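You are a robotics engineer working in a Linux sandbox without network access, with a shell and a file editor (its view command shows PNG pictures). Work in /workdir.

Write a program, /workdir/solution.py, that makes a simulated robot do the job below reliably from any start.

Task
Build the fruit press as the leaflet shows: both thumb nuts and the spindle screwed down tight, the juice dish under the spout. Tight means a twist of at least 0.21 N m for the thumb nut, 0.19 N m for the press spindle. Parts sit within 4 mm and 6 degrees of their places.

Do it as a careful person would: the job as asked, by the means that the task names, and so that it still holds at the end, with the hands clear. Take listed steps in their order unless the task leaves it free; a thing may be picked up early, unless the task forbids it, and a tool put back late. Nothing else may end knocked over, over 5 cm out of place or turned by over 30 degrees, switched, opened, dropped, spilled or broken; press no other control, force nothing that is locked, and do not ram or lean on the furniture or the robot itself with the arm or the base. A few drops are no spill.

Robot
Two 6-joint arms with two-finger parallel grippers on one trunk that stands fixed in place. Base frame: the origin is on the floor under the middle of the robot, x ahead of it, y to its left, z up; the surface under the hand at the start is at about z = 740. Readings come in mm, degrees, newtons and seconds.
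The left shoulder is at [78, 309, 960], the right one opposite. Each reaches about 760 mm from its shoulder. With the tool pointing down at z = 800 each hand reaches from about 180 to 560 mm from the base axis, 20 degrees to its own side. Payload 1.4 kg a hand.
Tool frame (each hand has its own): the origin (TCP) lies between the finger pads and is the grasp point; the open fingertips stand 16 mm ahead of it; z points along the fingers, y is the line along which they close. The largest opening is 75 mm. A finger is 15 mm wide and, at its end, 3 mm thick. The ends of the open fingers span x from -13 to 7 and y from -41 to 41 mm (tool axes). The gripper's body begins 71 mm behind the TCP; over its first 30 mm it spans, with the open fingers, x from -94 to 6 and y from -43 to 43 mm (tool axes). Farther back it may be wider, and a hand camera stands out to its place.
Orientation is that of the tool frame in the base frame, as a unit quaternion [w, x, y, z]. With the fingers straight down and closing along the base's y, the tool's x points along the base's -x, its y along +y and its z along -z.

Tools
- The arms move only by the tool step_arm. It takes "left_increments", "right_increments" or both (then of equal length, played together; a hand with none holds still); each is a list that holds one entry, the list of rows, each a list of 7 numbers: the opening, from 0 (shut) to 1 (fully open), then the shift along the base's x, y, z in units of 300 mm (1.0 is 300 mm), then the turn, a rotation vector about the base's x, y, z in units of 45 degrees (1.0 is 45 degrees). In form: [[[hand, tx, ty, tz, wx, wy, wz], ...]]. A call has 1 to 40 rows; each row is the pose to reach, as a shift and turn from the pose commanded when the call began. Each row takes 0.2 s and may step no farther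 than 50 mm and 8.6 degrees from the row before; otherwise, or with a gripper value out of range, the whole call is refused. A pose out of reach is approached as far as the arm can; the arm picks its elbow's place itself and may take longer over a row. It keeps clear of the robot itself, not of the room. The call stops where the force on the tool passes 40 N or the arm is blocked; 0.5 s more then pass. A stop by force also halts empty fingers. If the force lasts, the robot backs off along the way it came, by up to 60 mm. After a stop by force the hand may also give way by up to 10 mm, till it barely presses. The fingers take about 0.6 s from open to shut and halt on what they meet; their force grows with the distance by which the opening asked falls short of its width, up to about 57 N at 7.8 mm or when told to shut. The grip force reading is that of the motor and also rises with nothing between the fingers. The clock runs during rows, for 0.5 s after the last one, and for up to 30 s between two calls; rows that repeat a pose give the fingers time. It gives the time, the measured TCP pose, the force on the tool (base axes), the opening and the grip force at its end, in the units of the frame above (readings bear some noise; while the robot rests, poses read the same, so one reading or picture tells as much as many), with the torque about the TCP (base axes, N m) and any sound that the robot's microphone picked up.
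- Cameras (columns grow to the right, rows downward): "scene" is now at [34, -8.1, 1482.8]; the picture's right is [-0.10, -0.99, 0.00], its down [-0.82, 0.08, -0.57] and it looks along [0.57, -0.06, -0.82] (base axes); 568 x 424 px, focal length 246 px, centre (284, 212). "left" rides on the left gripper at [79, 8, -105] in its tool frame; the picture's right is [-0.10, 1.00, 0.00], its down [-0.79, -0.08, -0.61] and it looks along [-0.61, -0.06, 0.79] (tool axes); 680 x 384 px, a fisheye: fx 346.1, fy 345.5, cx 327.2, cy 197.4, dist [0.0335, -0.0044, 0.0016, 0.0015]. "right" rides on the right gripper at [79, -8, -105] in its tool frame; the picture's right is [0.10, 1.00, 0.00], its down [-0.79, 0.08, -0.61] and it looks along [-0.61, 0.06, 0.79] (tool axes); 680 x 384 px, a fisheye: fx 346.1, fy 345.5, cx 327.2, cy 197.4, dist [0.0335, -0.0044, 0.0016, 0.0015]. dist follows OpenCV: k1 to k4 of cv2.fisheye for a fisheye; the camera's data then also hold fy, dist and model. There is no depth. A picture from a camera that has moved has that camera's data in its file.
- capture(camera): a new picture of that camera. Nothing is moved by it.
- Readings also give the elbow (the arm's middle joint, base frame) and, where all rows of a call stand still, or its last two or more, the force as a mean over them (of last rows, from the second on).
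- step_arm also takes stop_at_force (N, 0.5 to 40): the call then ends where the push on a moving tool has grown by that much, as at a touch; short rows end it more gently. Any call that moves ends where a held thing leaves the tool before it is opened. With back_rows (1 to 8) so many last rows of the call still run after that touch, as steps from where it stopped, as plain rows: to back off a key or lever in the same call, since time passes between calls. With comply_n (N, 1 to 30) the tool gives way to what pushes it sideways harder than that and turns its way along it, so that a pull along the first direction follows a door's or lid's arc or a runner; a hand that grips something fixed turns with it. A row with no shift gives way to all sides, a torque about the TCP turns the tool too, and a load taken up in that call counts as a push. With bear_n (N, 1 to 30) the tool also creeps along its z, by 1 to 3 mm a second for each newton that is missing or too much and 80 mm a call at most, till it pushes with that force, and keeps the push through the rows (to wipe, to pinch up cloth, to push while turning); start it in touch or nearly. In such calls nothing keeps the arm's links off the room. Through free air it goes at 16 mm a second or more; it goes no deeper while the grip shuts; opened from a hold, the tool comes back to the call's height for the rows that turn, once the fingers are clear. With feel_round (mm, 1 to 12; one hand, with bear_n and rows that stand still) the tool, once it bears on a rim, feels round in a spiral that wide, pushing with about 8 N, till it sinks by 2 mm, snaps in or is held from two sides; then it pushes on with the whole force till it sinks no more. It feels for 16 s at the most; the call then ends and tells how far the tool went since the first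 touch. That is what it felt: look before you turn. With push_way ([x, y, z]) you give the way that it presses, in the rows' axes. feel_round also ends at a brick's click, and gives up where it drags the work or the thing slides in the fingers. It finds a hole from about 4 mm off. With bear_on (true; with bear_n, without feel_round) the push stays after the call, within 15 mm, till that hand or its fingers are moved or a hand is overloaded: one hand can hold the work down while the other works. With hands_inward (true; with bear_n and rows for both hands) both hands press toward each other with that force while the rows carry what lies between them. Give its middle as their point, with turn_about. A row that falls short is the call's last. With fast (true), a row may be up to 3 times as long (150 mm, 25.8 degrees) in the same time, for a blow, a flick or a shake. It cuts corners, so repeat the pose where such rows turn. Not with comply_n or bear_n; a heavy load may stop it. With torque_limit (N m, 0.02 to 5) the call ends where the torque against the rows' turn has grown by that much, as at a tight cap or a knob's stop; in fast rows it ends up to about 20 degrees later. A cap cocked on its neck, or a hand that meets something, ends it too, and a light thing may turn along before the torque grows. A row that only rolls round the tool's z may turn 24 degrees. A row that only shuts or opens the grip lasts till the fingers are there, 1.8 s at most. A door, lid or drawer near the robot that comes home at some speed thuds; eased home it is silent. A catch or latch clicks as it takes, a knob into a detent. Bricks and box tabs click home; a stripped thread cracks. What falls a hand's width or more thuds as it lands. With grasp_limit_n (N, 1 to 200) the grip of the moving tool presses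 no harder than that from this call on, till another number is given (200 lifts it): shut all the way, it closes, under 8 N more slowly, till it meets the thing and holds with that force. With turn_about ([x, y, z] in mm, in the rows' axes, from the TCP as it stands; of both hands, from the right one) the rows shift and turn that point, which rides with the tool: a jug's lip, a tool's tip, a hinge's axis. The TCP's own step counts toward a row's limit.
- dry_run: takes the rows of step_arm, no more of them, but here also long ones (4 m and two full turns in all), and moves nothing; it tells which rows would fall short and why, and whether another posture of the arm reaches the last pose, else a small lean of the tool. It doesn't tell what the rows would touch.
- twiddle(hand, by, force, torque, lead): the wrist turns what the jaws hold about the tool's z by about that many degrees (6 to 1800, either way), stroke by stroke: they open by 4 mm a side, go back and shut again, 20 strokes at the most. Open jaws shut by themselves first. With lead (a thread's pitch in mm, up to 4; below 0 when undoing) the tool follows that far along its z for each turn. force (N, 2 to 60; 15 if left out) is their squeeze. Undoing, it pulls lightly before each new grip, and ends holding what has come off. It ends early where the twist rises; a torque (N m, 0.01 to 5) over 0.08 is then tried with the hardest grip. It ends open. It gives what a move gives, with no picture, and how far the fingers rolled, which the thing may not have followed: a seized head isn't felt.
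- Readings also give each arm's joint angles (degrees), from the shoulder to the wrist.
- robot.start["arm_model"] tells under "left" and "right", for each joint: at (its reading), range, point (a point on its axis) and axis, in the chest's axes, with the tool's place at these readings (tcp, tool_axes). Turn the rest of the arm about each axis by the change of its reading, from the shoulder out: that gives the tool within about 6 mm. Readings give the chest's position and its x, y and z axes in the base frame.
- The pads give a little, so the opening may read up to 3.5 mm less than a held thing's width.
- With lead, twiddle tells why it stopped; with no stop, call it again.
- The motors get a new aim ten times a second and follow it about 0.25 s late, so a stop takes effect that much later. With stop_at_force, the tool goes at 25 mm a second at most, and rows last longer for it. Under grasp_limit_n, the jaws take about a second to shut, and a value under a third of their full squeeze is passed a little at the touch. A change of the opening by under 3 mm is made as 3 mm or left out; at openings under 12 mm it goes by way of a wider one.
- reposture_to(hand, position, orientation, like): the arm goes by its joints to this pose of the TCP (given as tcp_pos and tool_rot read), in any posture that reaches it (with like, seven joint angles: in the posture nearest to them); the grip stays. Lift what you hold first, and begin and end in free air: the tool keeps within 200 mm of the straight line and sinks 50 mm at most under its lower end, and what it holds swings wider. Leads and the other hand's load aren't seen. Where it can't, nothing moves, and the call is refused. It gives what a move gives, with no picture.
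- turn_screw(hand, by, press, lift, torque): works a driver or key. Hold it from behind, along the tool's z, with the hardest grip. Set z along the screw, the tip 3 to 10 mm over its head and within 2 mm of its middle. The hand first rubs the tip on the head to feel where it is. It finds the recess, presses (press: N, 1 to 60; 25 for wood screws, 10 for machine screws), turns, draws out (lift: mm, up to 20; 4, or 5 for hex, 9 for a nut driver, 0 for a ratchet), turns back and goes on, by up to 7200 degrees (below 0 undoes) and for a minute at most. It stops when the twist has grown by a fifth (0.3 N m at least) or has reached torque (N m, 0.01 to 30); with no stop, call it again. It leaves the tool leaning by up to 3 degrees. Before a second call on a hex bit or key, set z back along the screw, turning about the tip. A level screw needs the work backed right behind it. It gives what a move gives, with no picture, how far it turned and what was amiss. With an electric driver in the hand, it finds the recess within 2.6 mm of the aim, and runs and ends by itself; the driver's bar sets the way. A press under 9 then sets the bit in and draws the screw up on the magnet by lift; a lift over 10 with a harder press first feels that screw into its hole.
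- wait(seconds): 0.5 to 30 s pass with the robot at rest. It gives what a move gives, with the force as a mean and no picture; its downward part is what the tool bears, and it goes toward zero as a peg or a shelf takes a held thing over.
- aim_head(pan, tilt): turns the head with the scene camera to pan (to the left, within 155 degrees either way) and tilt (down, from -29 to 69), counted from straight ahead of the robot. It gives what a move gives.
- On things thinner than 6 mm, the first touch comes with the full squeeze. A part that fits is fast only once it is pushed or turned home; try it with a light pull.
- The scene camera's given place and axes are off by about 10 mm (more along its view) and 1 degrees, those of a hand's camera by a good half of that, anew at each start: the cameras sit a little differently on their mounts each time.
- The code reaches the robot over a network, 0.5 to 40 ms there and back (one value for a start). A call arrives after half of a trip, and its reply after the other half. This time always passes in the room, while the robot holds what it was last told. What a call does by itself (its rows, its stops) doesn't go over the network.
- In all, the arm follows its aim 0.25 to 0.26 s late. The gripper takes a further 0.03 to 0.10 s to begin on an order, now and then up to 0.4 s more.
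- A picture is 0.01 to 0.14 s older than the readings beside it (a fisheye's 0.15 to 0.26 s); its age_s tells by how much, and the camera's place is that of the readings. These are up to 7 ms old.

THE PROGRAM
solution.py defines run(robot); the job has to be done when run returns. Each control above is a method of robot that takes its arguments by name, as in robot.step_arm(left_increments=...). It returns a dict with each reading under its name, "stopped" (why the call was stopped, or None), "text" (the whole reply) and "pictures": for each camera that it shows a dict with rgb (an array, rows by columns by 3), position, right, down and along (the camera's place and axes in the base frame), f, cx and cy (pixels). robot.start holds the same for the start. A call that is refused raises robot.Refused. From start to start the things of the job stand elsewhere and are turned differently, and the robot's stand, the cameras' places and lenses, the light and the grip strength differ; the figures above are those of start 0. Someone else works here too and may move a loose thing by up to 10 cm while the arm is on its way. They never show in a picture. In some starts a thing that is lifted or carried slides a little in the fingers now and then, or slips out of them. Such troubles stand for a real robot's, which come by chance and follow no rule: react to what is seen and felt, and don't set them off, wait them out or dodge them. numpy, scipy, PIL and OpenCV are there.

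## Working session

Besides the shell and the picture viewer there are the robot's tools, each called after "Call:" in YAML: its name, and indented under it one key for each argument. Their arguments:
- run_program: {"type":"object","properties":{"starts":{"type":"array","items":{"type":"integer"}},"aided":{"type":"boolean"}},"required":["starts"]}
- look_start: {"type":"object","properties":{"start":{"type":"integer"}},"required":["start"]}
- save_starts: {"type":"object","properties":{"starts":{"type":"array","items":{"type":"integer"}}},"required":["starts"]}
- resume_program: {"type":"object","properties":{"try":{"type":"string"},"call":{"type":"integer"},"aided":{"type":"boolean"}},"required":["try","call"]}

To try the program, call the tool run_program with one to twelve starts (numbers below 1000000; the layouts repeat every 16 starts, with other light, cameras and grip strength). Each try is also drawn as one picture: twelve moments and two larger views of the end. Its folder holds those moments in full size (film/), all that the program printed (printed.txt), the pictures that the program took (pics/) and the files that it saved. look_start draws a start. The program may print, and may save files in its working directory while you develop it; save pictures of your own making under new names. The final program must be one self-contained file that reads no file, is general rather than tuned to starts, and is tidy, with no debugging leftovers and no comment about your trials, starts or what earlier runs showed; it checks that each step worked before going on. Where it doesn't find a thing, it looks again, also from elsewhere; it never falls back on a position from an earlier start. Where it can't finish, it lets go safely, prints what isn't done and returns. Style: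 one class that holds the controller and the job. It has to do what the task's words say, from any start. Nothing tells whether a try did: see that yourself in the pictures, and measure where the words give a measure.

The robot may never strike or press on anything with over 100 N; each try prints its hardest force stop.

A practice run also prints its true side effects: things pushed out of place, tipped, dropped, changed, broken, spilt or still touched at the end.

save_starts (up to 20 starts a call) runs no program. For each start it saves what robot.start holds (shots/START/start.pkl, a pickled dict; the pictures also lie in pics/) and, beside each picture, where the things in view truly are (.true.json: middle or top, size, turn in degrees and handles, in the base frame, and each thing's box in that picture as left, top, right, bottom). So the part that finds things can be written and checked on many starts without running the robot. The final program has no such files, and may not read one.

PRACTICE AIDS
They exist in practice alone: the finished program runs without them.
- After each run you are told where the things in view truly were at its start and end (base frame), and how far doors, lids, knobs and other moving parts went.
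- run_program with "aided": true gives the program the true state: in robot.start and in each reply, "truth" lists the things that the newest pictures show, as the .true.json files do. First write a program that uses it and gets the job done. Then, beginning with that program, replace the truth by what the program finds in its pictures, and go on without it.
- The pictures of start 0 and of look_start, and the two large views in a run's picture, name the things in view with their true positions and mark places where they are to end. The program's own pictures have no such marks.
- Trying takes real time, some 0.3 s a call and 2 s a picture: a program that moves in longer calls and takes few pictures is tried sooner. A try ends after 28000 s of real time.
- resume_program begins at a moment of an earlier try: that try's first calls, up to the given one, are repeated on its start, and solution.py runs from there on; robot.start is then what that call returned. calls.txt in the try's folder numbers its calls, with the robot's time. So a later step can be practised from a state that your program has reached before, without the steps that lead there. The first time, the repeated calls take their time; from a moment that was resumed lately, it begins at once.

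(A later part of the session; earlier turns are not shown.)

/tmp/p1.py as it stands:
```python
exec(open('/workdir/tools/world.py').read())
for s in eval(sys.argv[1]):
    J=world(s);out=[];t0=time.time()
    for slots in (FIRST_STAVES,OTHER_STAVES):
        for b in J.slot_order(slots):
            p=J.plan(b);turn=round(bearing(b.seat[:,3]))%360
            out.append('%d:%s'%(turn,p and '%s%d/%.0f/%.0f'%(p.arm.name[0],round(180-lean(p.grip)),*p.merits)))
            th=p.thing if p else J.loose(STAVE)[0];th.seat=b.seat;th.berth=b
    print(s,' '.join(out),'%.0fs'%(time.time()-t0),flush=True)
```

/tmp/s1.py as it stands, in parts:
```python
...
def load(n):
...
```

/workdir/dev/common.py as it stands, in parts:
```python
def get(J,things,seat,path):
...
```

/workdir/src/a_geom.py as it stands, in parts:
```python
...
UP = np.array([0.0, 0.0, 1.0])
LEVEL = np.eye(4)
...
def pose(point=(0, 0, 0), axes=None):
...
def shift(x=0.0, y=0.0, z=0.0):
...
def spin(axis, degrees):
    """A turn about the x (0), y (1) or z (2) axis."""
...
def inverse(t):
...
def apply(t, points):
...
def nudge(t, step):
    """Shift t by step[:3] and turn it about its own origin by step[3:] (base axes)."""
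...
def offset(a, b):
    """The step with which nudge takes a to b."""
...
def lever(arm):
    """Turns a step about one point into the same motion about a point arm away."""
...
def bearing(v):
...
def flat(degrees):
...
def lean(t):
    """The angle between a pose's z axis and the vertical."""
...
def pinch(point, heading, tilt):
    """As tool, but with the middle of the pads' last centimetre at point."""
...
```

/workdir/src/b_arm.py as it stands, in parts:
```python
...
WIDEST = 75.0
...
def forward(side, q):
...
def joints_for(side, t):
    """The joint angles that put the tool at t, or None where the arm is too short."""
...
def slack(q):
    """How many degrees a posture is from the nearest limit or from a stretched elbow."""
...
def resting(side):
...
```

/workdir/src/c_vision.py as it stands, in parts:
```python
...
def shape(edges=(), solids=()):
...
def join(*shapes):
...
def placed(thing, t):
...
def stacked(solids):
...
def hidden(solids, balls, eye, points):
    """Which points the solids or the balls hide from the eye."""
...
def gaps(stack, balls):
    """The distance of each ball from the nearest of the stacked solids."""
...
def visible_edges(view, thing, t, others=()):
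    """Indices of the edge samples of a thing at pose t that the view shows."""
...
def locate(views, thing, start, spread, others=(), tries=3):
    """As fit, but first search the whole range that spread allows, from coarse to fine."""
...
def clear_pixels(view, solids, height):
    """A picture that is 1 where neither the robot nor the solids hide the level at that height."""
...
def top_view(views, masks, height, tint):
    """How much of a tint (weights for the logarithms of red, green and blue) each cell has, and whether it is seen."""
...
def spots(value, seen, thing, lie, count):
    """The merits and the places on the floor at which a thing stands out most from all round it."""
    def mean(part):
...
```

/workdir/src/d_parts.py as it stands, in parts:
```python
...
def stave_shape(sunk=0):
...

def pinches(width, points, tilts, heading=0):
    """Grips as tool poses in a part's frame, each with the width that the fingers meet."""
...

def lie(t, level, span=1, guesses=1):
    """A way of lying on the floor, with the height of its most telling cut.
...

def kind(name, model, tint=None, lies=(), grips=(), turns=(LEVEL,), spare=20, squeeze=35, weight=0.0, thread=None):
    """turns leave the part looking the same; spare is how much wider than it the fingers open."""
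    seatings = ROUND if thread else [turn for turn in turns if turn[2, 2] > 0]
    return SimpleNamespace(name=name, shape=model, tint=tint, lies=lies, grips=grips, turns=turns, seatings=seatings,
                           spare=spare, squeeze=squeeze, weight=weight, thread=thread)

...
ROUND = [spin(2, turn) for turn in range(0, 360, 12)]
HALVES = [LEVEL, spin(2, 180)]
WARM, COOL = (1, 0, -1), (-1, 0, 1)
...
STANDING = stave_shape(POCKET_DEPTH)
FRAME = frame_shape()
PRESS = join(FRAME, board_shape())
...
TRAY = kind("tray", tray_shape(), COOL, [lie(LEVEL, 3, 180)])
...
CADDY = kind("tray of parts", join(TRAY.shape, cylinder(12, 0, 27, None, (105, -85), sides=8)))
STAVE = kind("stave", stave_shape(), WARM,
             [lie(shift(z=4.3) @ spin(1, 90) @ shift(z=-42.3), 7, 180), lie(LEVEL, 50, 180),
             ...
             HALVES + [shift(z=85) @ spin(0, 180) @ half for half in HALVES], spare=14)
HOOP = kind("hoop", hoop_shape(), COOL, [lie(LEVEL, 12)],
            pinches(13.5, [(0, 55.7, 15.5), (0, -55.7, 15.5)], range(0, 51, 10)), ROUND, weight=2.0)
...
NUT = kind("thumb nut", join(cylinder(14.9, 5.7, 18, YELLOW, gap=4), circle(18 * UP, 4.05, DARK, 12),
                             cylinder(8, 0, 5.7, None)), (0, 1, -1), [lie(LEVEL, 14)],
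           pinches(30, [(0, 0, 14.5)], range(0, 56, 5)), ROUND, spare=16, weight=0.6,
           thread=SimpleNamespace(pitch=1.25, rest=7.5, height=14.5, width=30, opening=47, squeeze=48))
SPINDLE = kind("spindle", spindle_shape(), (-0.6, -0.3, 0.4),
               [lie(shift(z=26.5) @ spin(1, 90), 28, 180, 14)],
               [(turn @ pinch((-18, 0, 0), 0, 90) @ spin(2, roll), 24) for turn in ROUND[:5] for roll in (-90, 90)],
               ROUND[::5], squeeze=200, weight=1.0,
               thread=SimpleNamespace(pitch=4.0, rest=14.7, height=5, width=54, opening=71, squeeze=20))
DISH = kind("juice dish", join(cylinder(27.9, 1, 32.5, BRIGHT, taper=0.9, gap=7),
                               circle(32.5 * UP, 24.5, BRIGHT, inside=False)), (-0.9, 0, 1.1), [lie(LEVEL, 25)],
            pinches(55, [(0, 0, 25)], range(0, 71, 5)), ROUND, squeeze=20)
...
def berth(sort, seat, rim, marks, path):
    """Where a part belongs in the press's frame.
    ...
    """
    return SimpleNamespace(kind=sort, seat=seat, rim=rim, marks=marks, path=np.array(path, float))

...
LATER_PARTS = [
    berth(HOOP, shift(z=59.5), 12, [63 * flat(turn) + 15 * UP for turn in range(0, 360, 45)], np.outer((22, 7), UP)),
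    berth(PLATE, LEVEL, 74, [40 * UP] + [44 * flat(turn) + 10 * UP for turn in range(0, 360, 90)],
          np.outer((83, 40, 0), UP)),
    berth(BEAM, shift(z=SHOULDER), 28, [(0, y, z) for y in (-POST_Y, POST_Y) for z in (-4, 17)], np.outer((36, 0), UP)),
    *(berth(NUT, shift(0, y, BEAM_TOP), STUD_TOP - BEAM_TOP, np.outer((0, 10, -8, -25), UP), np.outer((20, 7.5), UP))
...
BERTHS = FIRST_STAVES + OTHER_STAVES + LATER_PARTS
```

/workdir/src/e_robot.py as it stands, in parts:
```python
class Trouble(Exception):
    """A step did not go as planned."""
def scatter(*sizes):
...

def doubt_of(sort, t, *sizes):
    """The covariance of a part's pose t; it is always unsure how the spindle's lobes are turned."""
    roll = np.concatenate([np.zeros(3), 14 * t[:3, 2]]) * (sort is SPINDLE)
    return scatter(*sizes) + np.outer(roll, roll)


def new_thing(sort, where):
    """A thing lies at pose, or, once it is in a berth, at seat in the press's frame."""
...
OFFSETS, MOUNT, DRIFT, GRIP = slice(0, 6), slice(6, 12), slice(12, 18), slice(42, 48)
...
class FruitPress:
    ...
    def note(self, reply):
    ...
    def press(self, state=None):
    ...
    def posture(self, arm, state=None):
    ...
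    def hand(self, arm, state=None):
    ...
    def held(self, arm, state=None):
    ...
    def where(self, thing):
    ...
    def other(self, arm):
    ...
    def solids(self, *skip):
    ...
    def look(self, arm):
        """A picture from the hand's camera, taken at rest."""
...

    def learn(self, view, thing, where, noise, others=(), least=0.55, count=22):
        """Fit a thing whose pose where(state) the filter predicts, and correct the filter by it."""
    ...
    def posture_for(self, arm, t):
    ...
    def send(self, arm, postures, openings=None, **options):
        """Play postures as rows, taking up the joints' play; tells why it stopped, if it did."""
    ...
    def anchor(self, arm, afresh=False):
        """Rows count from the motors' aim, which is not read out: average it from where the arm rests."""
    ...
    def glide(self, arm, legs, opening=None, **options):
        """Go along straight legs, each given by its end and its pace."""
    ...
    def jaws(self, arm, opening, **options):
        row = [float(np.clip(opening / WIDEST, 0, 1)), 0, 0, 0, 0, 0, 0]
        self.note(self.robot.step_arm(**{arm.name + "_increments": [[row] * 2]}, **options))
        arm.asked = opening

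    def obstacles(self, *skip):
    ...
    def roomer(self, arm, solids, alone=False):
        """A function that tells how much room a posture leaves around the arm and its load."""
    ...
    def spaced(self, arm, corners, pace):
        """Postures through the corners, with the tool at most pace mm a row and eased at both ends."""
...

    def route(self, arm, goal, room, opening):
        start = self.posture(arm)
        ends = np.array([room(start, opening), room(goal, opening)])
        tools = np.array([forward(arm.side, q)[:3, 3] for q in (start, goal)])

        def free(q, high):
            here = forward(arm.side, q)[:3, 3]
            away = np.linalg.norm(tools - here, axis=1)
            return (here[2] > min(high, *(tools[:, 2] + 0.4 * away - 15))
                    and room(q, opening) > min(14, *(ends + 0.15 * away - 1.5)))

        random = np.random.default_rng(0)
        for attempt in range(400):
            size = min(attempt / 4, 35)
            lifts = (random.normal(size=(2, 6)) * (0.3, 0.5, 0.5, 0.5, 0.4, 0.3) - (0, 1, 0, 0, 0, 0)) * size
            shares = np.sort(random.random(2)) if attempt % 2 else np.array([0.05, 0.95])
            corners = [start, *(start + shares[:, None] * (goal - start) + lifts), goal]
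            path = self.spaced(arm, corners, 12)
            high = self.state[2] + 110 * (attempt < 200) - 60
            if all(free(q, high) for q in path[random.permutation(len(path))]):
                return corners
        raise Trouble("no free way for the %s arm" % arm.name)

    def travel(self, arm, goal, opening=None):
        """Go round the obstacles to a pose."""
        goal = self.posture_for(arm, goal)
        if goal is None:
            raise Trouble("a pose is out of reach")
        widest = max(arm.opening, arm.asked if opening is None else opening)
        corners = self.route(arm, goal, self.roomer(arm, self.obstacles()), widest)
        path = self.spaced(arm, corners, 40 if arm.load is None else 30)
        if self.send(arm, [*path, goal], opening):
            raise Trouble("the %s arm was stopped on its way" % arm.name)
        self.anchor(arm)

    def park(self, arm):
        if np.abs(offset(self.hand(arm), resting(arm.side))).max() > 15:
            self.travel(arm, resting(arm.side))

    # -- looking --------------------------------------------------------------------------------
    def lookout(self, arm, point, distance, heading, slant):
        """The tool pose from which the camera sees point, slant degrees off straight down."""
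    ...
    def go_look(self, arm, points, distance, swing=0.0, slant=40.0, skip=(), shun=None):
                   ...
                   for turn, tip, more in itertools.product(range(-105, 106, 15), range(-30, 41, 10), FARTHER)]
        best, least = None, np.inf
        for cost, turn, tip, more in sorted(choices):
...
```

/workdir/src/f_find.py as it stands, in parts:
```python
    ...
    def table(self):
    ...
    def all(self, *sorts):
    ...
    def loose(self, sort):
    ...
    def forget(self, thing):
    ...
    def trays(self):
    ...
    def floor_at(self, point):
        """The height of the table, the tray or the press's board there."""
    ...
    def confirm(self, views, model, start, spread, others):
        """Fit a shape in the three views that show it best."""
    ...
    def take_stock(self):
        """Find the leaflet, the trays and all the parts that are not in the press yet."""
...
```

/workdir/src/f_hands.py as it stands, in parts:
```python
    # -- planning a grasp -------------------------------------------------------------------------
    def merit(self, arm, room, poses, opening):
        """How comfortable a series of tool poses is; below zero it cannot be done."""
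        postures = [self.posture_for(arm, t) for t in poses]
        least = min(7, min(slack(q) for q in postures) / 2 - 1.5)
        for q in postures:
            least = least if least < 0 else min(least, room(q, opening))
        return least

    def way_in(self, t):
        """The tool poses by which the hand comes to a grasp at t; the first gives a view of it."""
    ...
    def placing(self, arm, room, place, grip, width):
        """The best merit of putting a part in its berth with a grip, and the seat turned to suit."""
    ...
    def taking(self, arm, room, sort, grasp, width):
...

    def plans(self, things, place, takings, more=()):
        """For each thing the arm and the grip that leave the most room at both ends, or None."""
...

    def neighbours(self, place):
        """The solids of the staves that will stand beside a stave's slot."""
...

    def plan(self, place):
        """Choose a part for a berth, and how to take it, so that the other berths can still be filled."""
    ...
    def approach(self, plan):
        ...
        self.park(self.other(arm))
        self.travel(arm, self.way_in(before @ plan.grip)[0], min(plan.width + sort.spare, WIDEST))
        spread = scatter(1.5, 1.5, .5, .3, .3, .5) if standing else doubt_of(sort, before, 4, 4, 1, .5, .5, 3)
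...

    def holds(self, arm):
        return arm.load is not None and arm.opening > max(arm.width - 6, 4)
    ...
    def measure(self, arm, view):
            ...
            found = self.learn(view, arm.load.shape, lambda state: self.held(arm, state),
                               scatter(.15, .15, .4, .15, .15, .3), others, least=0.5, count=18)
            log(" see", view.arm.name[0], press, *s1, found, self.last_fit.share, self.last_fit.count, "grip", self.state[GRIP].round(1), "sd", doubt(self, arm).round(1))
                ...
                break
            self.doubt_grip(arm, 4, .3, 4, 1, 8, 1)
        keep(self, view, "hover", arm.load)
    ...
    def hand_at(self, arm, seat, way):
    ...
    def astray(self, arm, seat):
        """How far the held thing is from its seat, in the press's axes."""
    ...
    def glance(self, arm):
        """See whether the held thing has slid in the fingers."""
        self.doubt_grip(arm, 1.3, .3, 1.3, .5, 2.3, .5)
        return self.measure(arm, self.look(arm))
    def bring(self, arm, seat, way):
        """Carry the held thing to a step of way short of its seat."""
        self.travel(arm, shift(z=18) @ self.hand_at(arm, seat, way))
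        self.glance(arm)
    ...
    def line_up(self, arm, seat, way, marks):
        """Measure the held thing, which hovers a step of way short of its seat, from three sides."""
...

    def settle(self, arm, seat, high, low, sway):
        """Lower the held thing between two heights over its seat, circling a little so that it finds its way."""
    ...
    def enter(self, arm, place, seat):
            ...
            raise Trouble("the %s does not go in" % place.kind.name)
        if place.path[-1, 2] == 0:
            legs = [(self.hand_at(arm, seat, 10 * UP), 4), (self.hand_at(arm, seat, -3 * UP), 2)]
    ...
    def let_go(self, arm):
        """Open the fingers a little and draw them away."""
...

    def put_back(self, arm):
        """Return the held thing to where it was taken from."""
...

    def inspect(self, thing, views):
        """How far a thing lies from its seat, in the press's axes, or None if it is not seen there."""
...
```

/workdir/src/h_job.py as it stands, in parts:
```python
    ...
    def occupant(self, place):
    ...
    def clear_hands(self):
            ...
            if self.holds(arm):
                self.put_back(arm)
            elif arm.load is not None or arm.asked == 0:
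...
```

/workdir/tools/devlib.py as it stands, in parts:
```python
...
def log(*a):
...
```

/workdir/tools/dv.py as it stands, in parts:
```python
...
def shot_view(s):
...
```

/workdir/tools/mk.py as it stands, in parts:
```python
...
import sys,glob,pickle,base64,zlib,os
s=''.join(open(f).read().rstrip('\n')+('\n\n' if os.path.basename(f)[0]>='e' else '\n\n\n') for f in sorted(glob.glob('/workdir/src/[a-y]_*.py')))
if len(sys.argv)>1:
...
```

```bash
cd /workdir && cat > tools/hs.py <<'EOF'
exec(open('/workdir/tools/world.py').read())
def scene(run,first,n=3,sub=None):
    sub=sub or pickle.load(open(f'/tmp/sub{run}.pkl','rb'));J=world(run%16);s=sub[first];P=s['press'];J.state[:4]=[*P[:3,3],bearing(P[:,0])]
    J.things=[new_thing(KINDS[k],t) for k,t in s['things']];return J,[shot_view(sub[first+k]) for k in range(n)]
EOF
cat > /tmp/h1.py <<'EOF'
exec(open('/workdir/tools/hs.py').read())
for run,first,sort in eval(sys.argv[1]):
    J,V=scene(run,first);known=placed(FRAME,J.press()).solids+J.solids(*J.trays());others=placed(PRESS,J.press()).solids+J.solids()
    masks=[clear_pixels(v,known,J.table()+4) for v in V];out=[]
    for w,way in enumerate(sort.lies):
        value,seen=top_view(V,masks,J.table()+3+way.level,sort.tint)
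        for merit,place in spots(value,seen,sort.shape,way,4):
            place=shift(z=J.floor_at(place[:3,3]))@place
            fs=[J.confirm(V,sort.shape,st,doubt_of(sort,st,4,4,2,1.5,1.5,3.5+way.guesses/4),others) for st in [place@spin(2,t)@way.pose for t in np.arange(way.guesses)*360/way.guesses]]
            f=max(fs,key=lambda f:f.share);out.append((merit,'L%d m%.2f %.2f/%d @%d,%d'%(w,merit,f.share,f.count,*(f.pose@inverse(way.pose))[:2,3])))
    print(run,first,sort.name,' | '.join(o for m,o in sorted(out)[::-1][:7]),flush=True)
EOF
export OMP_NUM_THREADS=1 OPENBLAS_NUM_THREADS=1; python /tmp/h1.py "[(32,49,STAVE),(33,20,STAVE),(33,27,STAVE),(37,67,STAVE),(37,99,STAVE),(38,51,STAVE),(38,77,STAVE),(38,114,STAVE)]" > /tmp/o1.txt & python /tmp/h1.py "[(35,142,SPINDLE),(35,146,SPINDLE),(46,127,BEAM),(46,127,NUT),(35,142,NUT),(35,142,BEAM),(35,142,PLATE),(32,49,HOOP),(32,49,DISH)]"; wait; cat /tmp/o1.txt
```

```text
35 142 spindle L0 m0.23 0.48/155 @503,-491 | L0 m0.12 0.30/104 @500,-441 | L0 m0.10 0.54/43 @369,-179 | L0 m0.08 0.19/25 @298,-472
35 146 spindle L0 m0.25 0.46/71 @487,-476 | L0 m0.18 0.29/29 @190,-250 | L0 m0.16 0.28/36 @171,-164 | L0 m0.12 0.31/65 @352,101
46 127 cross beam L0 m0.44 0.71/218 @335,-309 | L0 m0.18 0.21/65 @328,-394 | L0 m0.18 0.21/74 @337,-227 | L0 m0.05 0.13/26 @333,-475
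46 127 thumb nut L0 m0.03 0.27/14 @249,-639 | L0 m0.03 0.21/9 @384,80 | L0 m0.03 0.24/19 @586,-109 | L0 m0.03 0.17/6 @507,183
35 142 thumb nut L0 m0.08 0.21/9 @307,-163 | L0 m0.07 0.14/6 @346,-168 | L0 m0.04 0.23/9 @389,-178 | L0 m0.03 0.15/12 @491,-178
35 142 cross beam L0 m0.05 0.29/82 @530,-747 | L0 m0.05 0.29/81 @425,-747 | L0 m0.04 0.30/56 @338,-746 | L0 m0.03 0.39/33 @191,-538
35 142 pressing plate L0 m0.05 0.32/33 @383,-133 | L0 m0.04 0.23/31 @483,-141 | L0 m0.03 0.10/30 @438,-527 | L0 m0.02 0.19/15 @319,-126
32 49 hoop L0 m0.01 0.30/11 @505,-28 | L0 m0.01 0.18/14 @666,140 | L0 m0.01 0.62/23 @395,209 | L0 m0.01 0.24/10 @279,140
32 49 juice dish L0 m0.04 0.23/24 @537,248 | L0 m0.04 0.19/27 @540,388 | L0 m0.04 0.12/6 @339,147 | L0 m0.04 0.14/7 @605,45
32 49 stave L2 m0.16 0.71/47 @411,102 | L1 m0.16 0.29/18 @390,156 | L1 m0.14 0.52/90 @570,382 | L2 m0.14 0.59/57 @455,103 | L1 m0.13 0.18/14 @427,164 | L2 m0.12 0.53/67 @492,106 | L2 m0.11 0.50/61 @539,105
33 20 stave L1 m0.17 0.62/122 @516,148 | L1 m0.12 0.53/99 @524,144 | L2 m0.09 0.32/37 @556,153 | L0 m0.08 0.23/25 @556,170 | L1 m0.07 0.45/83 @533,153 | L0 m0.07 0.09/16 @525,145 | L0 m0.07 0.21/30 @558,129
33 27 stave L2 m0.17 0.35/48 @531,172 | L1 m0.15 0.41/79 @512,197 | L0 m0.12 0.24/19 @527,170 | L0 m0.12 0.19/19 @545,219 | L1 m0.11 0.40/75 @544,136 | L1 m0.09 0.31/59 @558,80 | L1 m0.08 0.18/38 @500,135
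37 67 stave L0 m0.10 0.36/25 @217,155 | L2 m0.10 0.41/63 @361,29 | L1 m0.09 0.13/25 @529,60 | L0 m0.09 0.07/4 @224,112 | L1 m0.08 0.55/109 @514,156 | L2 m0.08 0.45/70 @395,27 | L0 m0.08 0.31/25 @216,79
37 99 stave L0 m0.22 0.38/25 @215,94 | L2 m0.20 0.35/27 @220,87 | L1 m0.17 0.03/2 @248,102 | L1 m0.17 0.00/0 @255,131 | L1 m0.16 0.62/126 @501,107 | L0 m0.14 0.33/26 @215,60 | L0 m0.14 0.84/81 @567,113
38 51 stave L0 m0.12 0.18/28 @519,370 | L0 m0.11 0.31/39 @542,338 | L1 m0.10 0.40/25 @374,182 | L1 m0.10 0.23/24 @580,120 | L2 m0.10 0.40/57 @528,361 | L2 m0.10 0.52/42 @558,115 | L1 m0.10 0.41/57 @495,437
38 77 stave L0 m0.17 0.29/38 @526,356 | L1 m0.16 0.37/74 @502,430 | L2 m0.15 0.24/35 @506,405 | L2 m0.14 0.48/62 @528,360 | L0 m0.12 0.09/6 @509,399 | L1 m0.12 0.25/36 @540,325 | L1 m0.11 0.27/56 @493,408
38 114 stave L1 m0.23 0.75/132 @503,433 | L1 m0.16 0.49/93 @557,433 | L0 m0.13 0.14/16 @514,416 | L2 m0.11 0.17/24 @517,409 | L1 m0.10 0.42/25 @396,199 | L1 m0.09 0.12/9 @452,191 | L2 m0.08 0.22/41 @501,446
```

```bash
cd /workdir && cat > tools/ck.py <<'EOF'
exec(open('/workdir/tools/world.py').read())
def from_check(run,name,start):
    C=pickle.load(open(glob.glob(f'runs/{run}*/checks.pkl')[0],'rb'))[name];J=world(start%16);J.state,J.spread=C['state'],C['spread']
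    J.things=[SimpleNamespace(**{**t,'kind':KINDS[t['kind']],'shape':KINDS[t['kind']].shape,'berth':None if t.get('berth') is None else BERTHS[t['berth']]}) for t in C['things']]
    J.left,J.right=J.arms=[SimpleNamespace(**{**a,'load':None}) for a in C['arms']];return J
EOF
cat > /tmp/n1.py <<'EOF'
exec(open('/workdir/tools/ck.py').read())
J=from_check('039_start46','s14',46);th=J.loose(NUT)[0];print(th.pose[:3,3],J.state[:4]);b=LATER_PARTS[4]
for arm in J.arms:
    r=J.roomer(arm,J.obstacles(th),alone=True)
    print(arm.name,'place',[round(float(J.placing(arm,r,b,g,w)[0])) for g,w in NUT.grips if J.placing(arm,r,b,g,w)[0]>-99],[round(180-lean(g)) for g,w in NUT.grips if J.placing(arm,r,b,g,w)[0]>-99])
    print(arm.name,'take',[round(max(-99,max(J.taking(arm,r,NUT,th.pose@t@g,w) for t in ROUND))) for g,w in NUT.grips])
EOF
python /tmp/n1.py; grep -n "sweep\|== thumb" runs/039_start46/out.txt | cut -c1-120
```

```text
[ 279.21 -223.39  740.51] [525.65   6.05 811.57   4.27]
left place [-5, -21, -1, 6, 7, 7, 7, 7, 7, 7, 7] [0, 5, 15, 20, 25, 30, 35, 40, 45, 50, 55]
left take [-99, -99, -99, -99, 0, -1, -1, -1, -1, -1, -1, -1]
right place [0, 6, 7, 7] [40, 45, 50, 55]
right take [4, 1, 0, -1, 0, 0, -1, -1, -1, -1, -1, -1]
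263:== thumb nut right w 30 tilt 25.00 merits 4.77 6.44 at [   0. -105.] t 884.40
275:sweep right 25 78.06 -31.94 t 928.90
```

```bash
cd /workdir && rm -rf src_bak2 && cp -r src src_bak2
python - <<'EOF'
def sub(p,a,b,n=1):
    s=open(p).read();assert s.count(a)>=1,(p,a);open(p,'w').write(s.replace(a,b) if n==0 else s.replace(a,b,n))
def between(p,a,b,new):
    s=open(p).read();i=s.index(a);j=s.index(b,i) if b else len(s);open(p,'w').write(s[:i]+new+s[j:])
E='src/e_robot.py';D='src/d_parts.py';H='src/f_hands.py';F='src/f_find.py';Jb='src/h_job.py'
# ---- parts
between(D,'def pinches(','def lie(','''def pinches(width, points, tilts, heading=0, cost=0.0):
    """Grips as tool poses in a part's frame, each with the width that the fingers meet and a cost."""
    return [(pinch(apply(spin(2, heading), point), heading, tilt), width, cost) for point in points for tilt in tilts]


''')
sub(D,'''turns=(LEVEL,), spare=20, squeeze=35, weight=0.0, thread=None):
    """turns leave the part looking the same; spare is how much wider than it the fingers open."""''','''turns=(LEVEL,), spare=20, squeeze=35, wobble=1.0, weight=0.0,
         thread=None):
    """A kind of thing.

    turns leave it looking the same; spare is how much wider than it the fingers open; wobble is how far
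    it may sit askew between the pads.
    """''')
sub(D,'spare=spare, squeeze=squeeze, weight','spare=spare, squeeze=squeeze, wobble=wobble, weight')
between(D,'STAVE = kind(','HOOP = kind(','''STAVE_GRIPS = [grip for height in (78, 81.5, 85) for width, heading in ((23, 0), (9, 90))
               for grip in pinches(width, [(0, 0, height)], range(-20, 91, 10), heading, 0.45 * (height - 78))]
STAVE_GRIPS += pinches(23, [(-3, 0, 83)], range(0, 91, 10), cost=3)
STAVE_GRIPS += pinches(23, [(-6.8, 0, 74), (-6.3, 0, 42)], range(50, 121, 10), cost=3.5)
STAVE_GRIPS += pinches(23, [(6.8, 0, 74)], range(-80, -39, 10), cost=3.5) + pinches(9, [(-3, 0, 42)], (60, 90, 120), 90, 4)
STAVE = kind("stave", stave_shape(), WARM,
             [lie(LEVEL, 50, 180), lie(shift(z=4.3) @ spin(1, 90) @ shift(z=-42.3), 7, 180),
              lie(shift(z=11.2) @ spin(0, 90) @ shift(z=-42.3), 14, 180)],
             STAVE_GRIPS, HALVES + [shift(z=84.6) @ spin(0, 180) @ half for half in HALVES], spare=16, wobble=0.3)
''')
sub(D,'[lie(shift(z=26.5) @ spin(1, 90), 28, 180, 14)]','[lie(shift(z=26.5) @ spin(1, 83), 28, 180, 14)]')
sub(D,'spin(2, roll), 24) for turn','spin(2, roll), 24, 0) for turn')
sub(D,'''    return SimpleNamespace(kind=sort, seat=seat, rim=rim''','''    return SimpleNamespace(kind=sort, seat=seat, rim=rim''')
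# ---- robot
between(E,'def doubt_of(','def new_thing(','''def doubt_of(sort, t, *sizes):
    """The covariance of a part's pose t; it is always unsure how the spindle's lobes are turned and how it dips."""
    turns = np.hstack([np.zeros((2, 3)), [14 * t[:3, 2], 6 * np.cross(UP, t[:3, 2])]]) * (sort is SPINDLE)
    return scatter(*sizes) + turns.T @ turns


''')
sub(E,'least=0.55, count=22)','least=0.55, count=15)')
sub(E,'''        self.note(self.robot.step_arm(**{arm.name + "_increments": [[row] * 2]}, **options))
        arm.asked = opening''','''        if self.note(self.robot.step_arm(**{arm.name + "_increments": [[row] * 2]}, **options))["stopped"]:
            self.anchor(arm, afresh=True)
        arm.asked = opening''')
between(E,'    def route(','    def park(','''    def route(self, arm, goal, room, opening):
        """The corners of a way to a posture that keeps high and clear of everything, or None."""
        start, rest = self.posture(arm), joints_for(arm.side, resting(arm.side))
        ends = np.array([room(start, opening), room(goal, opening)])
        tools = np.array([forward(arm.side, q)[:3, 3] for q in (start, goal)])
        hang = 0 if arm.load is None else max(self.hand(arm)[2, 3] - self.held(arm)[2, 3] - 15, 0)

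        def free(q, high):
            here = forward(arm.side, q)[:3, 3]
            away = np.linalg.norm(tools - here, axis=1)
            return (here[2] > min(high, *(tools[:, 2] + 0.4 * away - 15))
                    and room(q, opening) > min(14, *(ends + 0.15 * away - 1.5)))

        random = np.random.default_rng(0)
        for attempt in range(500):
            lifts = random.normal(size=(2, 6)) * (0.3, 0.5, 0.5, 0.5, 0.4, 0.3) - (0, 1, 0, 0, 0, 0)
            shares = np.sort(random.random(2)) if attempt % 2 else np.array([0.05, 0.95])
            middles = start + shares[:, None] * (goal - start)
            if attempt > 40 and attempt % 4 > 1:
                middles += (rest - middles) * random.random((2, 1)) + lifts * 10 * random.random()
            else:
                middles += lifts * min(attempt / 4, 35)
            path = self.spaced(arm, [start, *middles, goal], 12)
            high = self.state[2] + (50 + hang if attempt < 250 else -60)
            if all(free(q, high) for q in path[random.permutation(len(path))]):
                return [start, *middles, goal]
        return None

    def travel(self, arm, goals, opening=None):
        """Go round the obstacles to the first of some poses to which there is a way; tells whether there was one."""
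        widest, room = max(arm.opening, arm.asked if opening is None else opening), self.roomer(arm, self.obstacles())
        for goal in (self.posture_for(arm, t) for t in goals):
            corners = slack(goal) > 0 and self.route(arm, goal, room, widest)
            if corners:
                if self.send(arm, [*self.spaced(arm, corners, 40 if arm.load is None else 30), goal], opening):
                    raise Trouble("the %s arm was stopped on its way" % arm.name)
                self.anchor(arm)
                return True
            log("no way", arm.name)
        return False

    def go(self, arm, goal, opening=None, lifts=(0,)):
        """Travel to a pose, raised by the first of the lifts that can be reached."""
        if not self.travel(arm, [shift(z=lift) @ goal for lift in lifts], opening):
            raise Trouble("there is no free way for the %s arm" % arm.name)

''')
sub(E,'self.travel(arm, resting(arm.side))','self.go(arm, resting(arm.side))')
between(E,'        best, least = None, np.inf',None,'''        places = {}
        for cost, turn, tip, more in sorted(choices):
            if cost > min([best for best, _ in places.values()], default=np.inf) + 45:
                break
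            t = self.lookout(arm, middle, distance + more, ahead + turn, slant + tip)
            q = self.posture_for(arm, t)
            if cost < places.get(turn, [np.inf])[0] and slack(q) > 7 and room(q, WIDEST) > 15:
                cost += 300 * hidden(solids, cover, apply(t, arm.mount[:3, 3]), points).mean()
                if cost < places.get(turn, [np.inf])[0]:
                    places[turn] = cost, t
        ranked = [t for _, t in sorted(places.values(), key=lambda place: place[0])]
        self.travel(arm, ranked[:4], WIDEST if arm.load is None else None)
        return self.look(arm)
''')
sub('src/g_screws.py','self.travel(arm, self.way_in','self.go(arm, self.way_in')
# ---- hands
between(H,'    def merit(','    def way_in(','''    def merit(self, arm, room, poses, opening):
        """How comfortable a series of tool poses is; below zero it cannot be done."""
        postures = [self.posture_for(arm, t) for t in poses]
        least = min(7, min(slack(q) for q in postures) / 2 - 1.5)
        for q in postures:
            least = least if least < 0 else min(least, room(q, opening), max((q[2] - 33) / 2.4, q[2] / 60))
        return least

''')
between(H,'    def plans(','    def neighbours(','''    def placings(self, place, things, more=()):
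        """The arms and grips with which a part can be put in a berth, each with its merit and its seat."""
        options = []
        for arm in self.arms:
            room = self.roomer(arm, [*self.obstacles(*things), *more], alone=True)
            for rank, (grip, width, cost) in enumerate(place.kind.grips):
                merit, seat = self.placing(arm, room, place, grip, width)
                if merit > 0:
                    options.append(SimpleNamespace(arm=arm, rank=rank, grip=grip, width=width, room=merit, seat=seat,
                                                   cost=cost + 0.01 * abs(lean(grip) - 150)))
        return options

    def plan_for(self, thing, options, takings):
        """The option that leaves the most room at both ends and a view of the thing, or None.

        takings remembers the merits of taking the thing.
        """
        sort, solids, best = thing.kind, self.obstacles(thing), None
        rooms = {arm.side: self.roomer(arm, solids, alone=True) for arm in self.arms}
        for option, (number, turn) in itertools.product(options, enumerate(sort.turns)):
            arm, grasp, key = option.arm, thing.pose @ turn @ option.grip, (option.arm.side, option.rank, number)
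            if key not in takings:
                takings[key] = self.taking(arm, rooms[arm.side], sort, grasp, option.width)
            score = (min(takings[key], option.room) + 0.15 * (takings[key] + option.room) - option.cost
                     + 3 * (arm.side * (thing.pose[1, 3] - self.state[1]) > 0))
            if takings[key] > 0 and (best is None or score > best.score):
                eye, points = apply(shift(z=10) @ grasp, arm.mount[:3, 3]), apply(grasp, [(0, 0, 2), (4, 0, 8)])
                score -= 4 * hidden(solids, np.zeros((0, 4)), eye, points).mean()
                if best is None or score > best.score:
                    best = SimpleNamespace(**vars(option), thing=thing, turn=turn, score=score, merits=(takings[key], option.room))
        return best

''')
between(H,'    def plan(self, place):','    def holds(','''    def plan(self, place, things):
        """Choose a part for a berth, and how to take it, so that the other berths can still be filled."""
        later = [b for b in BERTHS if b.kind is place.kind and b is not place and self.occupant(b) is None]
        takings, table = [{} for _ in things], []
        for goal in [place, *later][:len(things)]:
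            options = self.placings(goal, things, self.neighbours(goal) if table else ())
            table.append([self.plan_for(thing, options, known) for thing, known in zip(things, takings)])
        worth = np.array([[plan.score if plan else -30 for plan in plans] for plans in table], float)
        worth[0] *= np.where(worth[0] > -30, 3, 30)
        return table[0][linear_sum_assignment(worth, maximize=True)[1][0]]

    def slot_order(self, slots):
        """The slots that would be hardest to reach among their neighbours come first, then the far ones."""
        def ease(slot):
            options = self.placings(slot, staves, self.neighbours(slot))
            plans = [self.plan_for(stave, options, known) for stave, known in zip(staves, takings)]
            best = max([plan.room - plan.cost for plan in plans if plan], default=-9)
            return min(best, 3) - 0.001 * (self.press() @ slot.seat)[0, 3]
        staves = self.loose(STAVE)
        takings = [{} for _ in staves]
        return sorted(slots, key=ease)

    def stations(self, thing, lies):
        """Free places between and on the trays, as berths in which to set a thing down; the nearest come first."""
        sort, stack = thing.kind, stacked(self.obstacles(thing))
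        corners = np.vstack([apply(tray.pose, TRAY.shape.edges[:, :3]) for tray in self.trays()])
        spots = itertools.product(*(np.arange(corners[:, k].min(), corners[:, k].max(), 42) for k in (0, 1)))
        yaws = (0,) if sort.turns is ROUND and lies[0].pose is LEVEL else range(0, 360, 30)
        for spot in sorted(spots, key=lambda spot: np.linalg.norm(thing.pose[:2, 3] - spot)):
            floor = shift(*spot, self.floor_at((*spot, 0)))
            for way, yaw in itertools.product(lies, yaws):
                rest = floor @ spin(2, yaw) @ way.pose
                ground = np.vstack([apply(rest, sort.shape.edges[:, :3])[:, :2], spot])
                if gaps(stack, np.insert(ground, [2, 2], [floor[2, 3] + 12, 0], axis=1)).min() > 11:
                    yield berth(sort, inverse(self.press()) @ rest, 0, [], np.outer((0, 20), UP))

    def relay(self, thing, place, depth=1):
        """A plan for setting a thing down elsewhere, from where it can go on to a berth; or None."""
        options, takings, onward = self.placings(place, [thing]), {}, []
        for lies in (thing.kind.lies[:1], thing.kind.lies[1:]):
            for station in self.stations(thing, lies) if lies and options else ():
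                self.forget(thing)
                plan = self.plan_for(new_thing(thing.kind, self.press() @ station.seat), options, {})
                self.things.append(thing)
                if plan and min(plan.merits[0], 3.5) >= min(plan.room, 3.5) / 2:
                    onward.append(station)
                    plan = self.plan_for(thing, self.placings(station, [thing]), takings)
                    if plan:
                        return plan
        plans = (self.relay(thing, station, depth - 1) for station in onward[::1 + len(onward) // 3] if depth)
        return next(filter(None, plans), None)

    # -- taking -----------------------------------------------------------------------------------
    def sight(self, plan, spread):
        """Look at the thing that the hand is about to take; gives the fit, or None if it is not there."""
        thing, view = plan.thing, self.look(plan.arm)
        model = STANDING if thing.kind is STAVE and lean(thing.pose) < 30 else thing.shape
        others = placed(PRESS, self.press()).solids + self.solids(thing)
        found = locate([view], model, thing.pose, spread, others)
        log("sight", thing.kind.name, found.share, found.count, offset(thing.pose, found.pose)); keep(self, view, "pre", SimpleNamespace(kind=thing.kind, pose=found.pose, seat=None))
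        if found.share < 0.5 or found.count < 10:
            hardly_seen = len(visible_edges(view, model, thing.pose, others)) < 20
            return SimpleNamespace(spread=spread) if hardly_seen else None
        roll = spin(2, bearing((inverse(thing.pose) @ found.pose)[:, 0]) * (thing.kind is SPINDLE))
        thing.pose, plan.grip, plan.seat = found.pose, inverse(roll) @ plan.grip, plan.seat @ roll
        return found

    def approach(self, plan):
        """Bring the open hand over a thing, looking at it on the way; tells whether it lies as the plan supposed."""
        arm, thing, sort = plan.arm, plan.thing, plan.thing.kind
        thing.pose = thing.pose @ plan.turn
        before, spread = thing.pose @ plan.grip, doubt_of(sort, thing.pose, 3.5, 3.5, 2, 1, 1, 2.5)
        self.park(self.other(arm))
        self.go(arm, self.way_in(before)[0], min(plan.width + sort.spare, WIDEST))
        found = self.sight(plan, spread) or self.sight(plan, 3 * spread)
        if found and (np.abs(offset(before, thing.pose @ plan.grip)) > (8, 8, 8, 12, 12, 12)).any():
            return False
        thing.sure = False
        if not found:
            raise Trouble("the %s is not where it was" % sort.name)
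        if self.glide(arm, list(zip(self.way_in(thing.pose @ plan.grip)[1:3], (6, 4))), stop_at_force=18):
            raise Trouble("the hand met something on its way to the %s" % sort.name)
        self.sight(plan, 2 * found.spread + scatter(1, 1, 1, .3, .3, .5))
        return True

    def home_in(self, arm, goal):
        """Lower the hand to a pose, making up for what the soft joints leave undone."""
        aim = shift(z=-1.5) @ goal
        for _ in range(3):
            if self.glide(arm, [(aim, 2)], stop_at_force=18):
                raise Trouble("the %s hand met something" % arm.name)
            miss = offset(goal, self.hand(arm))[:3]
            log(" home", miss)
            if np.abs(miss - 0.7 * UP).max() < 1.7:
                break
            aim = shift(*np.clip(-0.7 * miss, -4, 4)) @ aim

    def grasp(self, plan):
        """Shut the fingers on the thing that the hand has come to, and lift it."""
        arm, thing, sort = plan.arm, plan.thing, plan.thing.kind
        self.home_in(arm, thing.pose @ plan.grip)
        self.jaws(arm, 0, grasp_limit_n=sort.squeeze)
        pads = plan.grip @ shift(z=8)
        slip = offset(shift(z=8), inverse(self.hand(arm)) @ thing.pose @ pads)
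        log("grasp", slip.round(1), "w", arm.opening)
        if not -4.5 < arm.opening - plan.width < 2.5:
            raise Trouble("the fingers missed the %s" % sort.name)
        arm.grip, arm.load = nudge(shift(z=8), slip * (1, 0, 1, 0, 1, 0)) @ inverse(pads), thing
        arm.width, arm.burden = arm.opening, sort.weight
        self.state[GRIP], self.spread[GRIP], self.spread[:, GRIP] = 0, 0, 0
        self.doubt_grip(arm, 1.5, 1.5, 1.4)
        under_spout = sort is DISH and np.linalg.norm(self.astray(arm, LATER_PARTS[-1].seat)[:2]) < 20
        out = shift(*self.press()[:3, 0] * -22 * under_spout) @ self.hand(arm)
        room = self.roomer(arm, self.obstacles())
        higher = [shift(z=lift) @ out for lift in (50, 70, 90)]
        higher = itertools.takewhile(lambda t: self.merit(arm, room, [t], arm.opening) > 1, higher)
        if self.glide(arm, [(out, 3)] * int(under_spout) + [(shift(z=32) @ out, 4)] + [(t, 10) for t in higher]):
            raise Trouble("the %s did not come up" % sort.name)

    def fetch(self, place):
        """Take up a part for a berth, first moving it elsewhere if no grip suits; gives the plan that was followed."""
        for _ in range(6):
            if not self.loose(place.kind) or not all(thing.sure for thing in self.things):
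                self.take_stock()
            things = self.loose(place.kind)
            things = [thing for thing in things if lean(thing.pose) > 30][:1] or things
            if not things:
                raise Trouble("no %s is to be seen" % place.kind.name)
            direct = self.plan(place, things)
            plan = direct or next(filter(None, (self.relay(thing, place) for thing in things)), None)
            if plan is None:
                things[0].sure = False
                raise Trouble("no grip suits the %s" % place.kind.name)
            log("==", "" if direct else "RELAY", place.kind.name, plan.arm.name, "w", plan.width, "tilt", 180 - lean(plan.grip), "pinch", apply(plan.grip, (0, 0, 8)).round(), "merits", *plan.merits, "at", plan.seat[:2, 3], "t", self.reading["time"])
            if self.approach(plan):
                self.grasp(plan)
                if direct:
                    return plan
                self.set_down(plan.arm, plan.seat)
        raise Trouble("the %s cannot be taken" % place.kind.name)

    def doubt_grip(self, arm, slide, swing, wobble):
        """Allow that the held thing has slid or swung between the pads, or has moved in a way that they resist."""
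        carry, wobble = lever(self.grip(arm)[:3, 3] - 8 * UP), wobble * arm.load.kind.wobble
        self.spread[GRIP, GRIP] += carry @ scatter(slide, 0.6 * wobble, slide, wobble, swing, wobble) @ carry.T

''')
sub(H,'others, least=0.5, count=18)','others, least=0.5)')
sub(H,'self.doubt_grip(arm, 4, .3, 4, 1, 8, 1)','self.doubt_grip(arm, 4, 8, 1)')
sub(H,'self.doubt_grip(arm, 1.3, .3, 1.3, .5, 2.3, .5)','self.doubt_grip(arm, 1.3, 2.3, 0.5)')
sub(H,'self.travel(arm, shift(z=18) @ self.hand_at(arm, seat, way))','self.go(arm, self.hand_at(arm, seat, way), lifts=(18, 10, 30, 3))')
between(H,'    def settle(','        if place.path[-1, 2] == 0:','''    def circle_down(self, arm, seat, high, low, sway, trim):
        """Lower the held thing between two heights over its seat, circling a little so that it finds its way."""
        heights = np.linspace(high, low, 6 * round((high - low) / 3) + 1)
        ways = [sway * flat(60 * k) + height * UP for k, height in enumerate(heights[:-1])] + [low * UP]
        stopped = self.glide(arm, [(self.hand_at(arm, seat, way + trim), 3) for way in ways], stop_at_force=14)
        log("circled", bool(stopped), self.astray(arm, seat).round(1), "trim", trim, "F", self.reading[arm.name + "_contact_force"])
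        return self.astray(arm, seat)[:3]

    def enter(self, arm, place, seat):
        """Start the held thing into what receives it, and lower it to where it is let go."""
        rim, hover, thread = place.rim, (place.rim + 8) * UP, place.kind.thread
        inside = (rim + thread.rest) / 2 if thread else rim - 4.2
        self.bring(arm, seat, hover)
        for sway in (0.9, 1.4, 2.0, 2.6):
            self.line_up(arm, seat, hover, place.marks)
            self.glide(arm, [(self.hand_at(arm, seat, hover + 5 * UP), 3)])
            trim = np.clip(self.circle_down(arm, seat, rim + 11, rim + 5, sway, np.zeros(3)), -4, 4) * (-0.8, -0.8, 0)
            if self.circle_down(arm, seat, rim + 4, rim - 8, sway, trim)[2] > inside - 1:
                self.circle_down(arm, seat, rim - 8, rim - 11.5, sway, trim)
            self.glance(arm)
            log("entered", self.astray(arm, seat).round(1), "needs", inside)
            if self.astray(arm, seat)[2] < inside:
                break
            self.glide(arm, [(self.hand_at(arm, seat, hover + 3 * UP), 3)])
            self.doubt_grip(arm, 1, 2, 0.5)
        else:
            raise Trouble("the %s does not go in" % place.kind.name)
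''')
between(H,'    def put_back(','    def inspect(','''    def set_down(self, arm, seat):
        """Put the held thing on a free place, given in the press's frame."""
        thing = arm.load
        self.park(self.other(arm))
        self.bring(arm, seat, 12 * UP)
        self.glide(arm, [(self.hand_at(arm, seat, -4.5 * UP), 2)], stop_at_force=10)
        log("set down", self.astray(arm, seat).round(1))
        self.let_go(arm)
        thing.pose[2, 3], thing.sure = (self.press() @ seat)[2, 3], True

    def put_away(self, arm):
        """Set the held thing down on the free place that is nearest to where it was taken from."""
        thing, grip = arm.load, inverse(self.grip(arm))
        self.glide(arm, [(t, 4) for t in (shift(z=lift) @ self.hand(arm) for lift in (15, 30))
                         if slack(self.posture_for(arm, t)) > 0], stop_at_force=18)
        arm.load = None
        room = self.roomer(arm, self.obstacles(thing), alone=True)
        arm.load = thing
        for lies in (thing.kind.lies[:1], thing.kind.lies[1:]):
            for station in self.stations(thing, lies) if lies else ():
                merit, seat = self.placing(arm, room, station, grip, arm.opening + 5)
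                if merit > 1:
                    return self.set_down(arm, seat)
        raise Trouble("there is no place to set the %s down" % thing.kind.name)

''')
sub(Jb,'self.put_back(arm)','self.put_away(arm)')
EOF
sed -i 's/J.plan(b)/J.plan(b,J.loose(STAVE))/; s/%s%d\/%.0f\/%.0f.%(p.arm.name\[0\],round(180-lean(p.grip)),/%s%d w%d z%d %.0f\/%.0f;'"'"'%(p.arm.name[0],round(180-lean(p.grip)),p.width,apply(p.grip,(0,0,8))[2]+.1,/' /tmp/p1.py
export OMP_NUM_THREADS=1 OPENBLAS_NUM_THREADS=1; (python /tmp/p1.py "[6,0,2,4]" > /tmp/o6.txt & python /tmp/p1.py "[14,1,3,5]" > /tmp/o14.txt; wait); cat /tmp/o6.txt /tmp/o14.txt
```

```text
6 252:l40 w23 z78 7/7; 288:l40 w9 z78 7/6; 72:l20 w23 z78 7/7; 108:l20 w9 z78 7/6; 216:l50 w23 z81 7/1; 324:l40 w9 z78 7/6; 0:l40 w9 z78 6/6; 180:l50 w23 z81 7/1; 36:l50 w23 z83 7/2; 144:l20 w9 z78 6/5; 34s
0 288:l50 w23 z78 7/3; 72:l30 w9 z78 7/7; 252:l40 w9 z78 7/6; 108:l40 w9 z78 7/6; 0:l50 w23 z78 7/7; 324:l50 w23 z81 7/1; 144:l50 w23 z83 7/2; 36:l40 w9 z78 4/4; 216:l30 w9 z78 5/5; 180:l50 w9 z78 0/3; 35s
2 288:l50 w23 z78 7/3; 72:l30 w9 z78 7/7; 108:l40 w9 z78 7/6; 252:l40 w9 z78 7/6; 0:l50 w23 z78 7/7; 324:l50 w23 z81 7/1; 144:l50 w23 z83 7/2; 36:l40 w9 z78 4/4; 216:l30 w9 z78 5/5; 180:l50 w23 z83 7/2; 49s
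4 288:l40 w23 z78 7/7; 72:l30 w9 z78 7/7; 252:l50 w9 z78 7/6; 108:l20 w9 z78 7/6; 324:l50 w23 z81 7/1; 0:l50 w9 z78 7/6; 36:l30 w9 z78 7/5; 216:l50 w9 z78 7/6; 144:l30 w9 z78 7/5; 180:l20 w9 z78 7/5; 72s
14 288:l40 w23 z78 7/7; 72:l30 w9 z78 7/7; 252:l40 w9 z78 7/6; 108:l40 w9 z78 7/6; 324:l50 w23 z81 7/1; 144:l50 w23 z83 7/2; 0:l50 w9 z78 1/3; 36:l30 w9 z78 7/5; 216:l30 w9 z78 6/5; 180:l50 w23 z83 7/2; 30s
1 288:l50 w23 z78 7/3; 72:l40 w9 z78 7/7; 108:l40 w9 z78 6/6; 252:l40 w9 z78 7/6; 0:l50 w23 z78 7/7; 324:l50 w23 z81 7/1; 144:l70 w23 z74 7/3; 36:l40 w9 z81 5/6; 216:l30 w9 z78 5/5; 180:l60 w9 z78 2/3; 35s
3 288:l40 w23 z78 7/7; 72:l30 w9 z78 7/7; 108:l40 w9 z78 7/6; 252:l40 w9 z78 7/6; 324:l50 w23 z81 7/1; 144:l10 w9 z78 7/2; 0:l60 w9 z78 7/6; 36:l30 w9 z78 7/5; 216:l50 w9 z78 7/6; 180:l20 w9 z78 7/5; 53s
5 108:l40 w9 z78 7/6; 72:r70 w9 z78 7/6; 252:l40 w9 z78 7/7; 288:l30 w9 z78 7/5; 144:l40 w9 z78 7/6; 36:r40 w9 z78 7/6; 180:l40 w9 z78 7/6; 0:l60 w9 z78 7/6; 216:l50 w23 z83 7/2; 324:l40 w9 z78 5/4; 61s
```

```bash
cd /workdir && python - <<'EOF'
exec(open('/dev/stdin').read()) if 0 else None
def sub(p,a,b,n=1):
    s=open(p).read();assert s.count(a)>=1,(p,a);open(p,'w').write(s.replace(a,b) if n==0 else s.replace(a,b,n))
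sub('src/d_parts.py','range(50, 121, 10), cost=3.5)','range(50, 121, 10), cost=6)')
sub('src/d_parts.py','range(-80, -39, 10), cost=3.5) + pinches(9, [(-3, 0, 42)], (60, 90, 120), 90, 4)','range(-80, -39, 10), cost=6) + pinches(9, [(-3, 0, 42)], (60, 90, 120), 90, 6)')
sub('src/f_hands.py',"+ 3 * (arm.side * (thing.pose[1, 3] - self.state[1]) > 0))","- 1.5 / (0.2 + max(takings[key], 0)) + 3 * (arm.side * (thing.pose[1, 3] - self.state[1]) > 0))")
EOF
cat > tools/ed.py <<'EOF'
def sub(p,a,b,n=1):
    s=open(p).read();assert s.count(a)>=1,(p,a);open(p,'w').write(s.replace(a,b) if n==0 else s.replace(a,b,n))
def between(p,a,b,new):
    s=open(p).read();i=s.index(a);j=s.index(b,i) if b else len(s);open(p,'w').write(s[:i]+new+s[j:])
A,B,C,D,E,F,H,G,Jb=['/workdir/src/'+x+'.py' for x in 'a_geom b_arm c_vision d_parts e_robot f_find f_hands g_screws h_job'.split()]
EOF
cat > /tmp/r1.py <<'EOF'
exec(open('/workdir/tools/ck.py').read())
def show(J,p): 
    t=J.press()@p.seat;return '%s t%d w%d z%d %.0f/%.0f -> (%d,%d) lean %d'%(p.arm.name[0],round(180-lean(p.grip)),p.width,apply(p.grip,(0,0,8))[2],*p.merits,*t[:2,3],lean(t))
def go(J,th,b):
    out=[];t0=time.time()
    for k in range(4):
        p=J.plan(b,[th]);d=p is not None;p=p or J.relay(th,b)
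        if p is None: out.append('NONE');break
        out.append(show(J,p))
        if d: break
        th.pose=J.press()@p.seat
    return ' | '.join(out)+' %.0fs'%(time.time()-t0)
if sys.argv[1]=='a':
    J=from_check('039_start46','s14',46);print(go(J,J.loose(NUT)[0],LATER_PARTS[4]),flush=True)
J=from_check('039_start32','s8',32);th=J.loose(STAVE)[0];b=[b for b in BERTHS if J.occupant(b) is None][0];print('slot',bearing(b.seat[:,3]))
for x,y,yaw in {'a':[(450,300,0),(450,300,90),(630,200,20)],'b':[(450,300,45),(425,60,90),(630,150,100),(420,-40,10)]}[sys.argv[1]]:
    th.pose=shift(x,y,J.floor_at((x,y,0)))@spin(2,yaw)@STAVE.lies[1].pose;print((x,y,yaw),go(J,th,b),flush=True)
EOF
export OMP_NUM_THREADS=1 OPENBLAS_NUM_THREADS=1; (timeout 550 python /tmp/r1.py a > /tmp/o6.txt 2>&1 & timeout 550 python /tmp/r1.py b > /tmp/o14.txt 2>&1; wait); cat /tmp/o6.txt /tmp/o14.txt
```

```text
r t0 w30 z14 4/6 -> (288,-120) lean 0 | r t50 w30 z14 4/7 -> (517,110) lean 0 5s
slot 180.0
(450, 300, 0) l t90 w23 z42 0/3 -> (470,-31) lean 0 1s
(450, 300, 90) l t90 w23 z74 1/3 -> (470,-31) lean 0 1s
slot 180.0
(450, 300, 45) l t90 w23 z42 0/3 -> (470,-31) lean 0 0s
(425, 60, 90) l t70 w23 z42 1/2 -> (470,-31) lean 0 1s
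```

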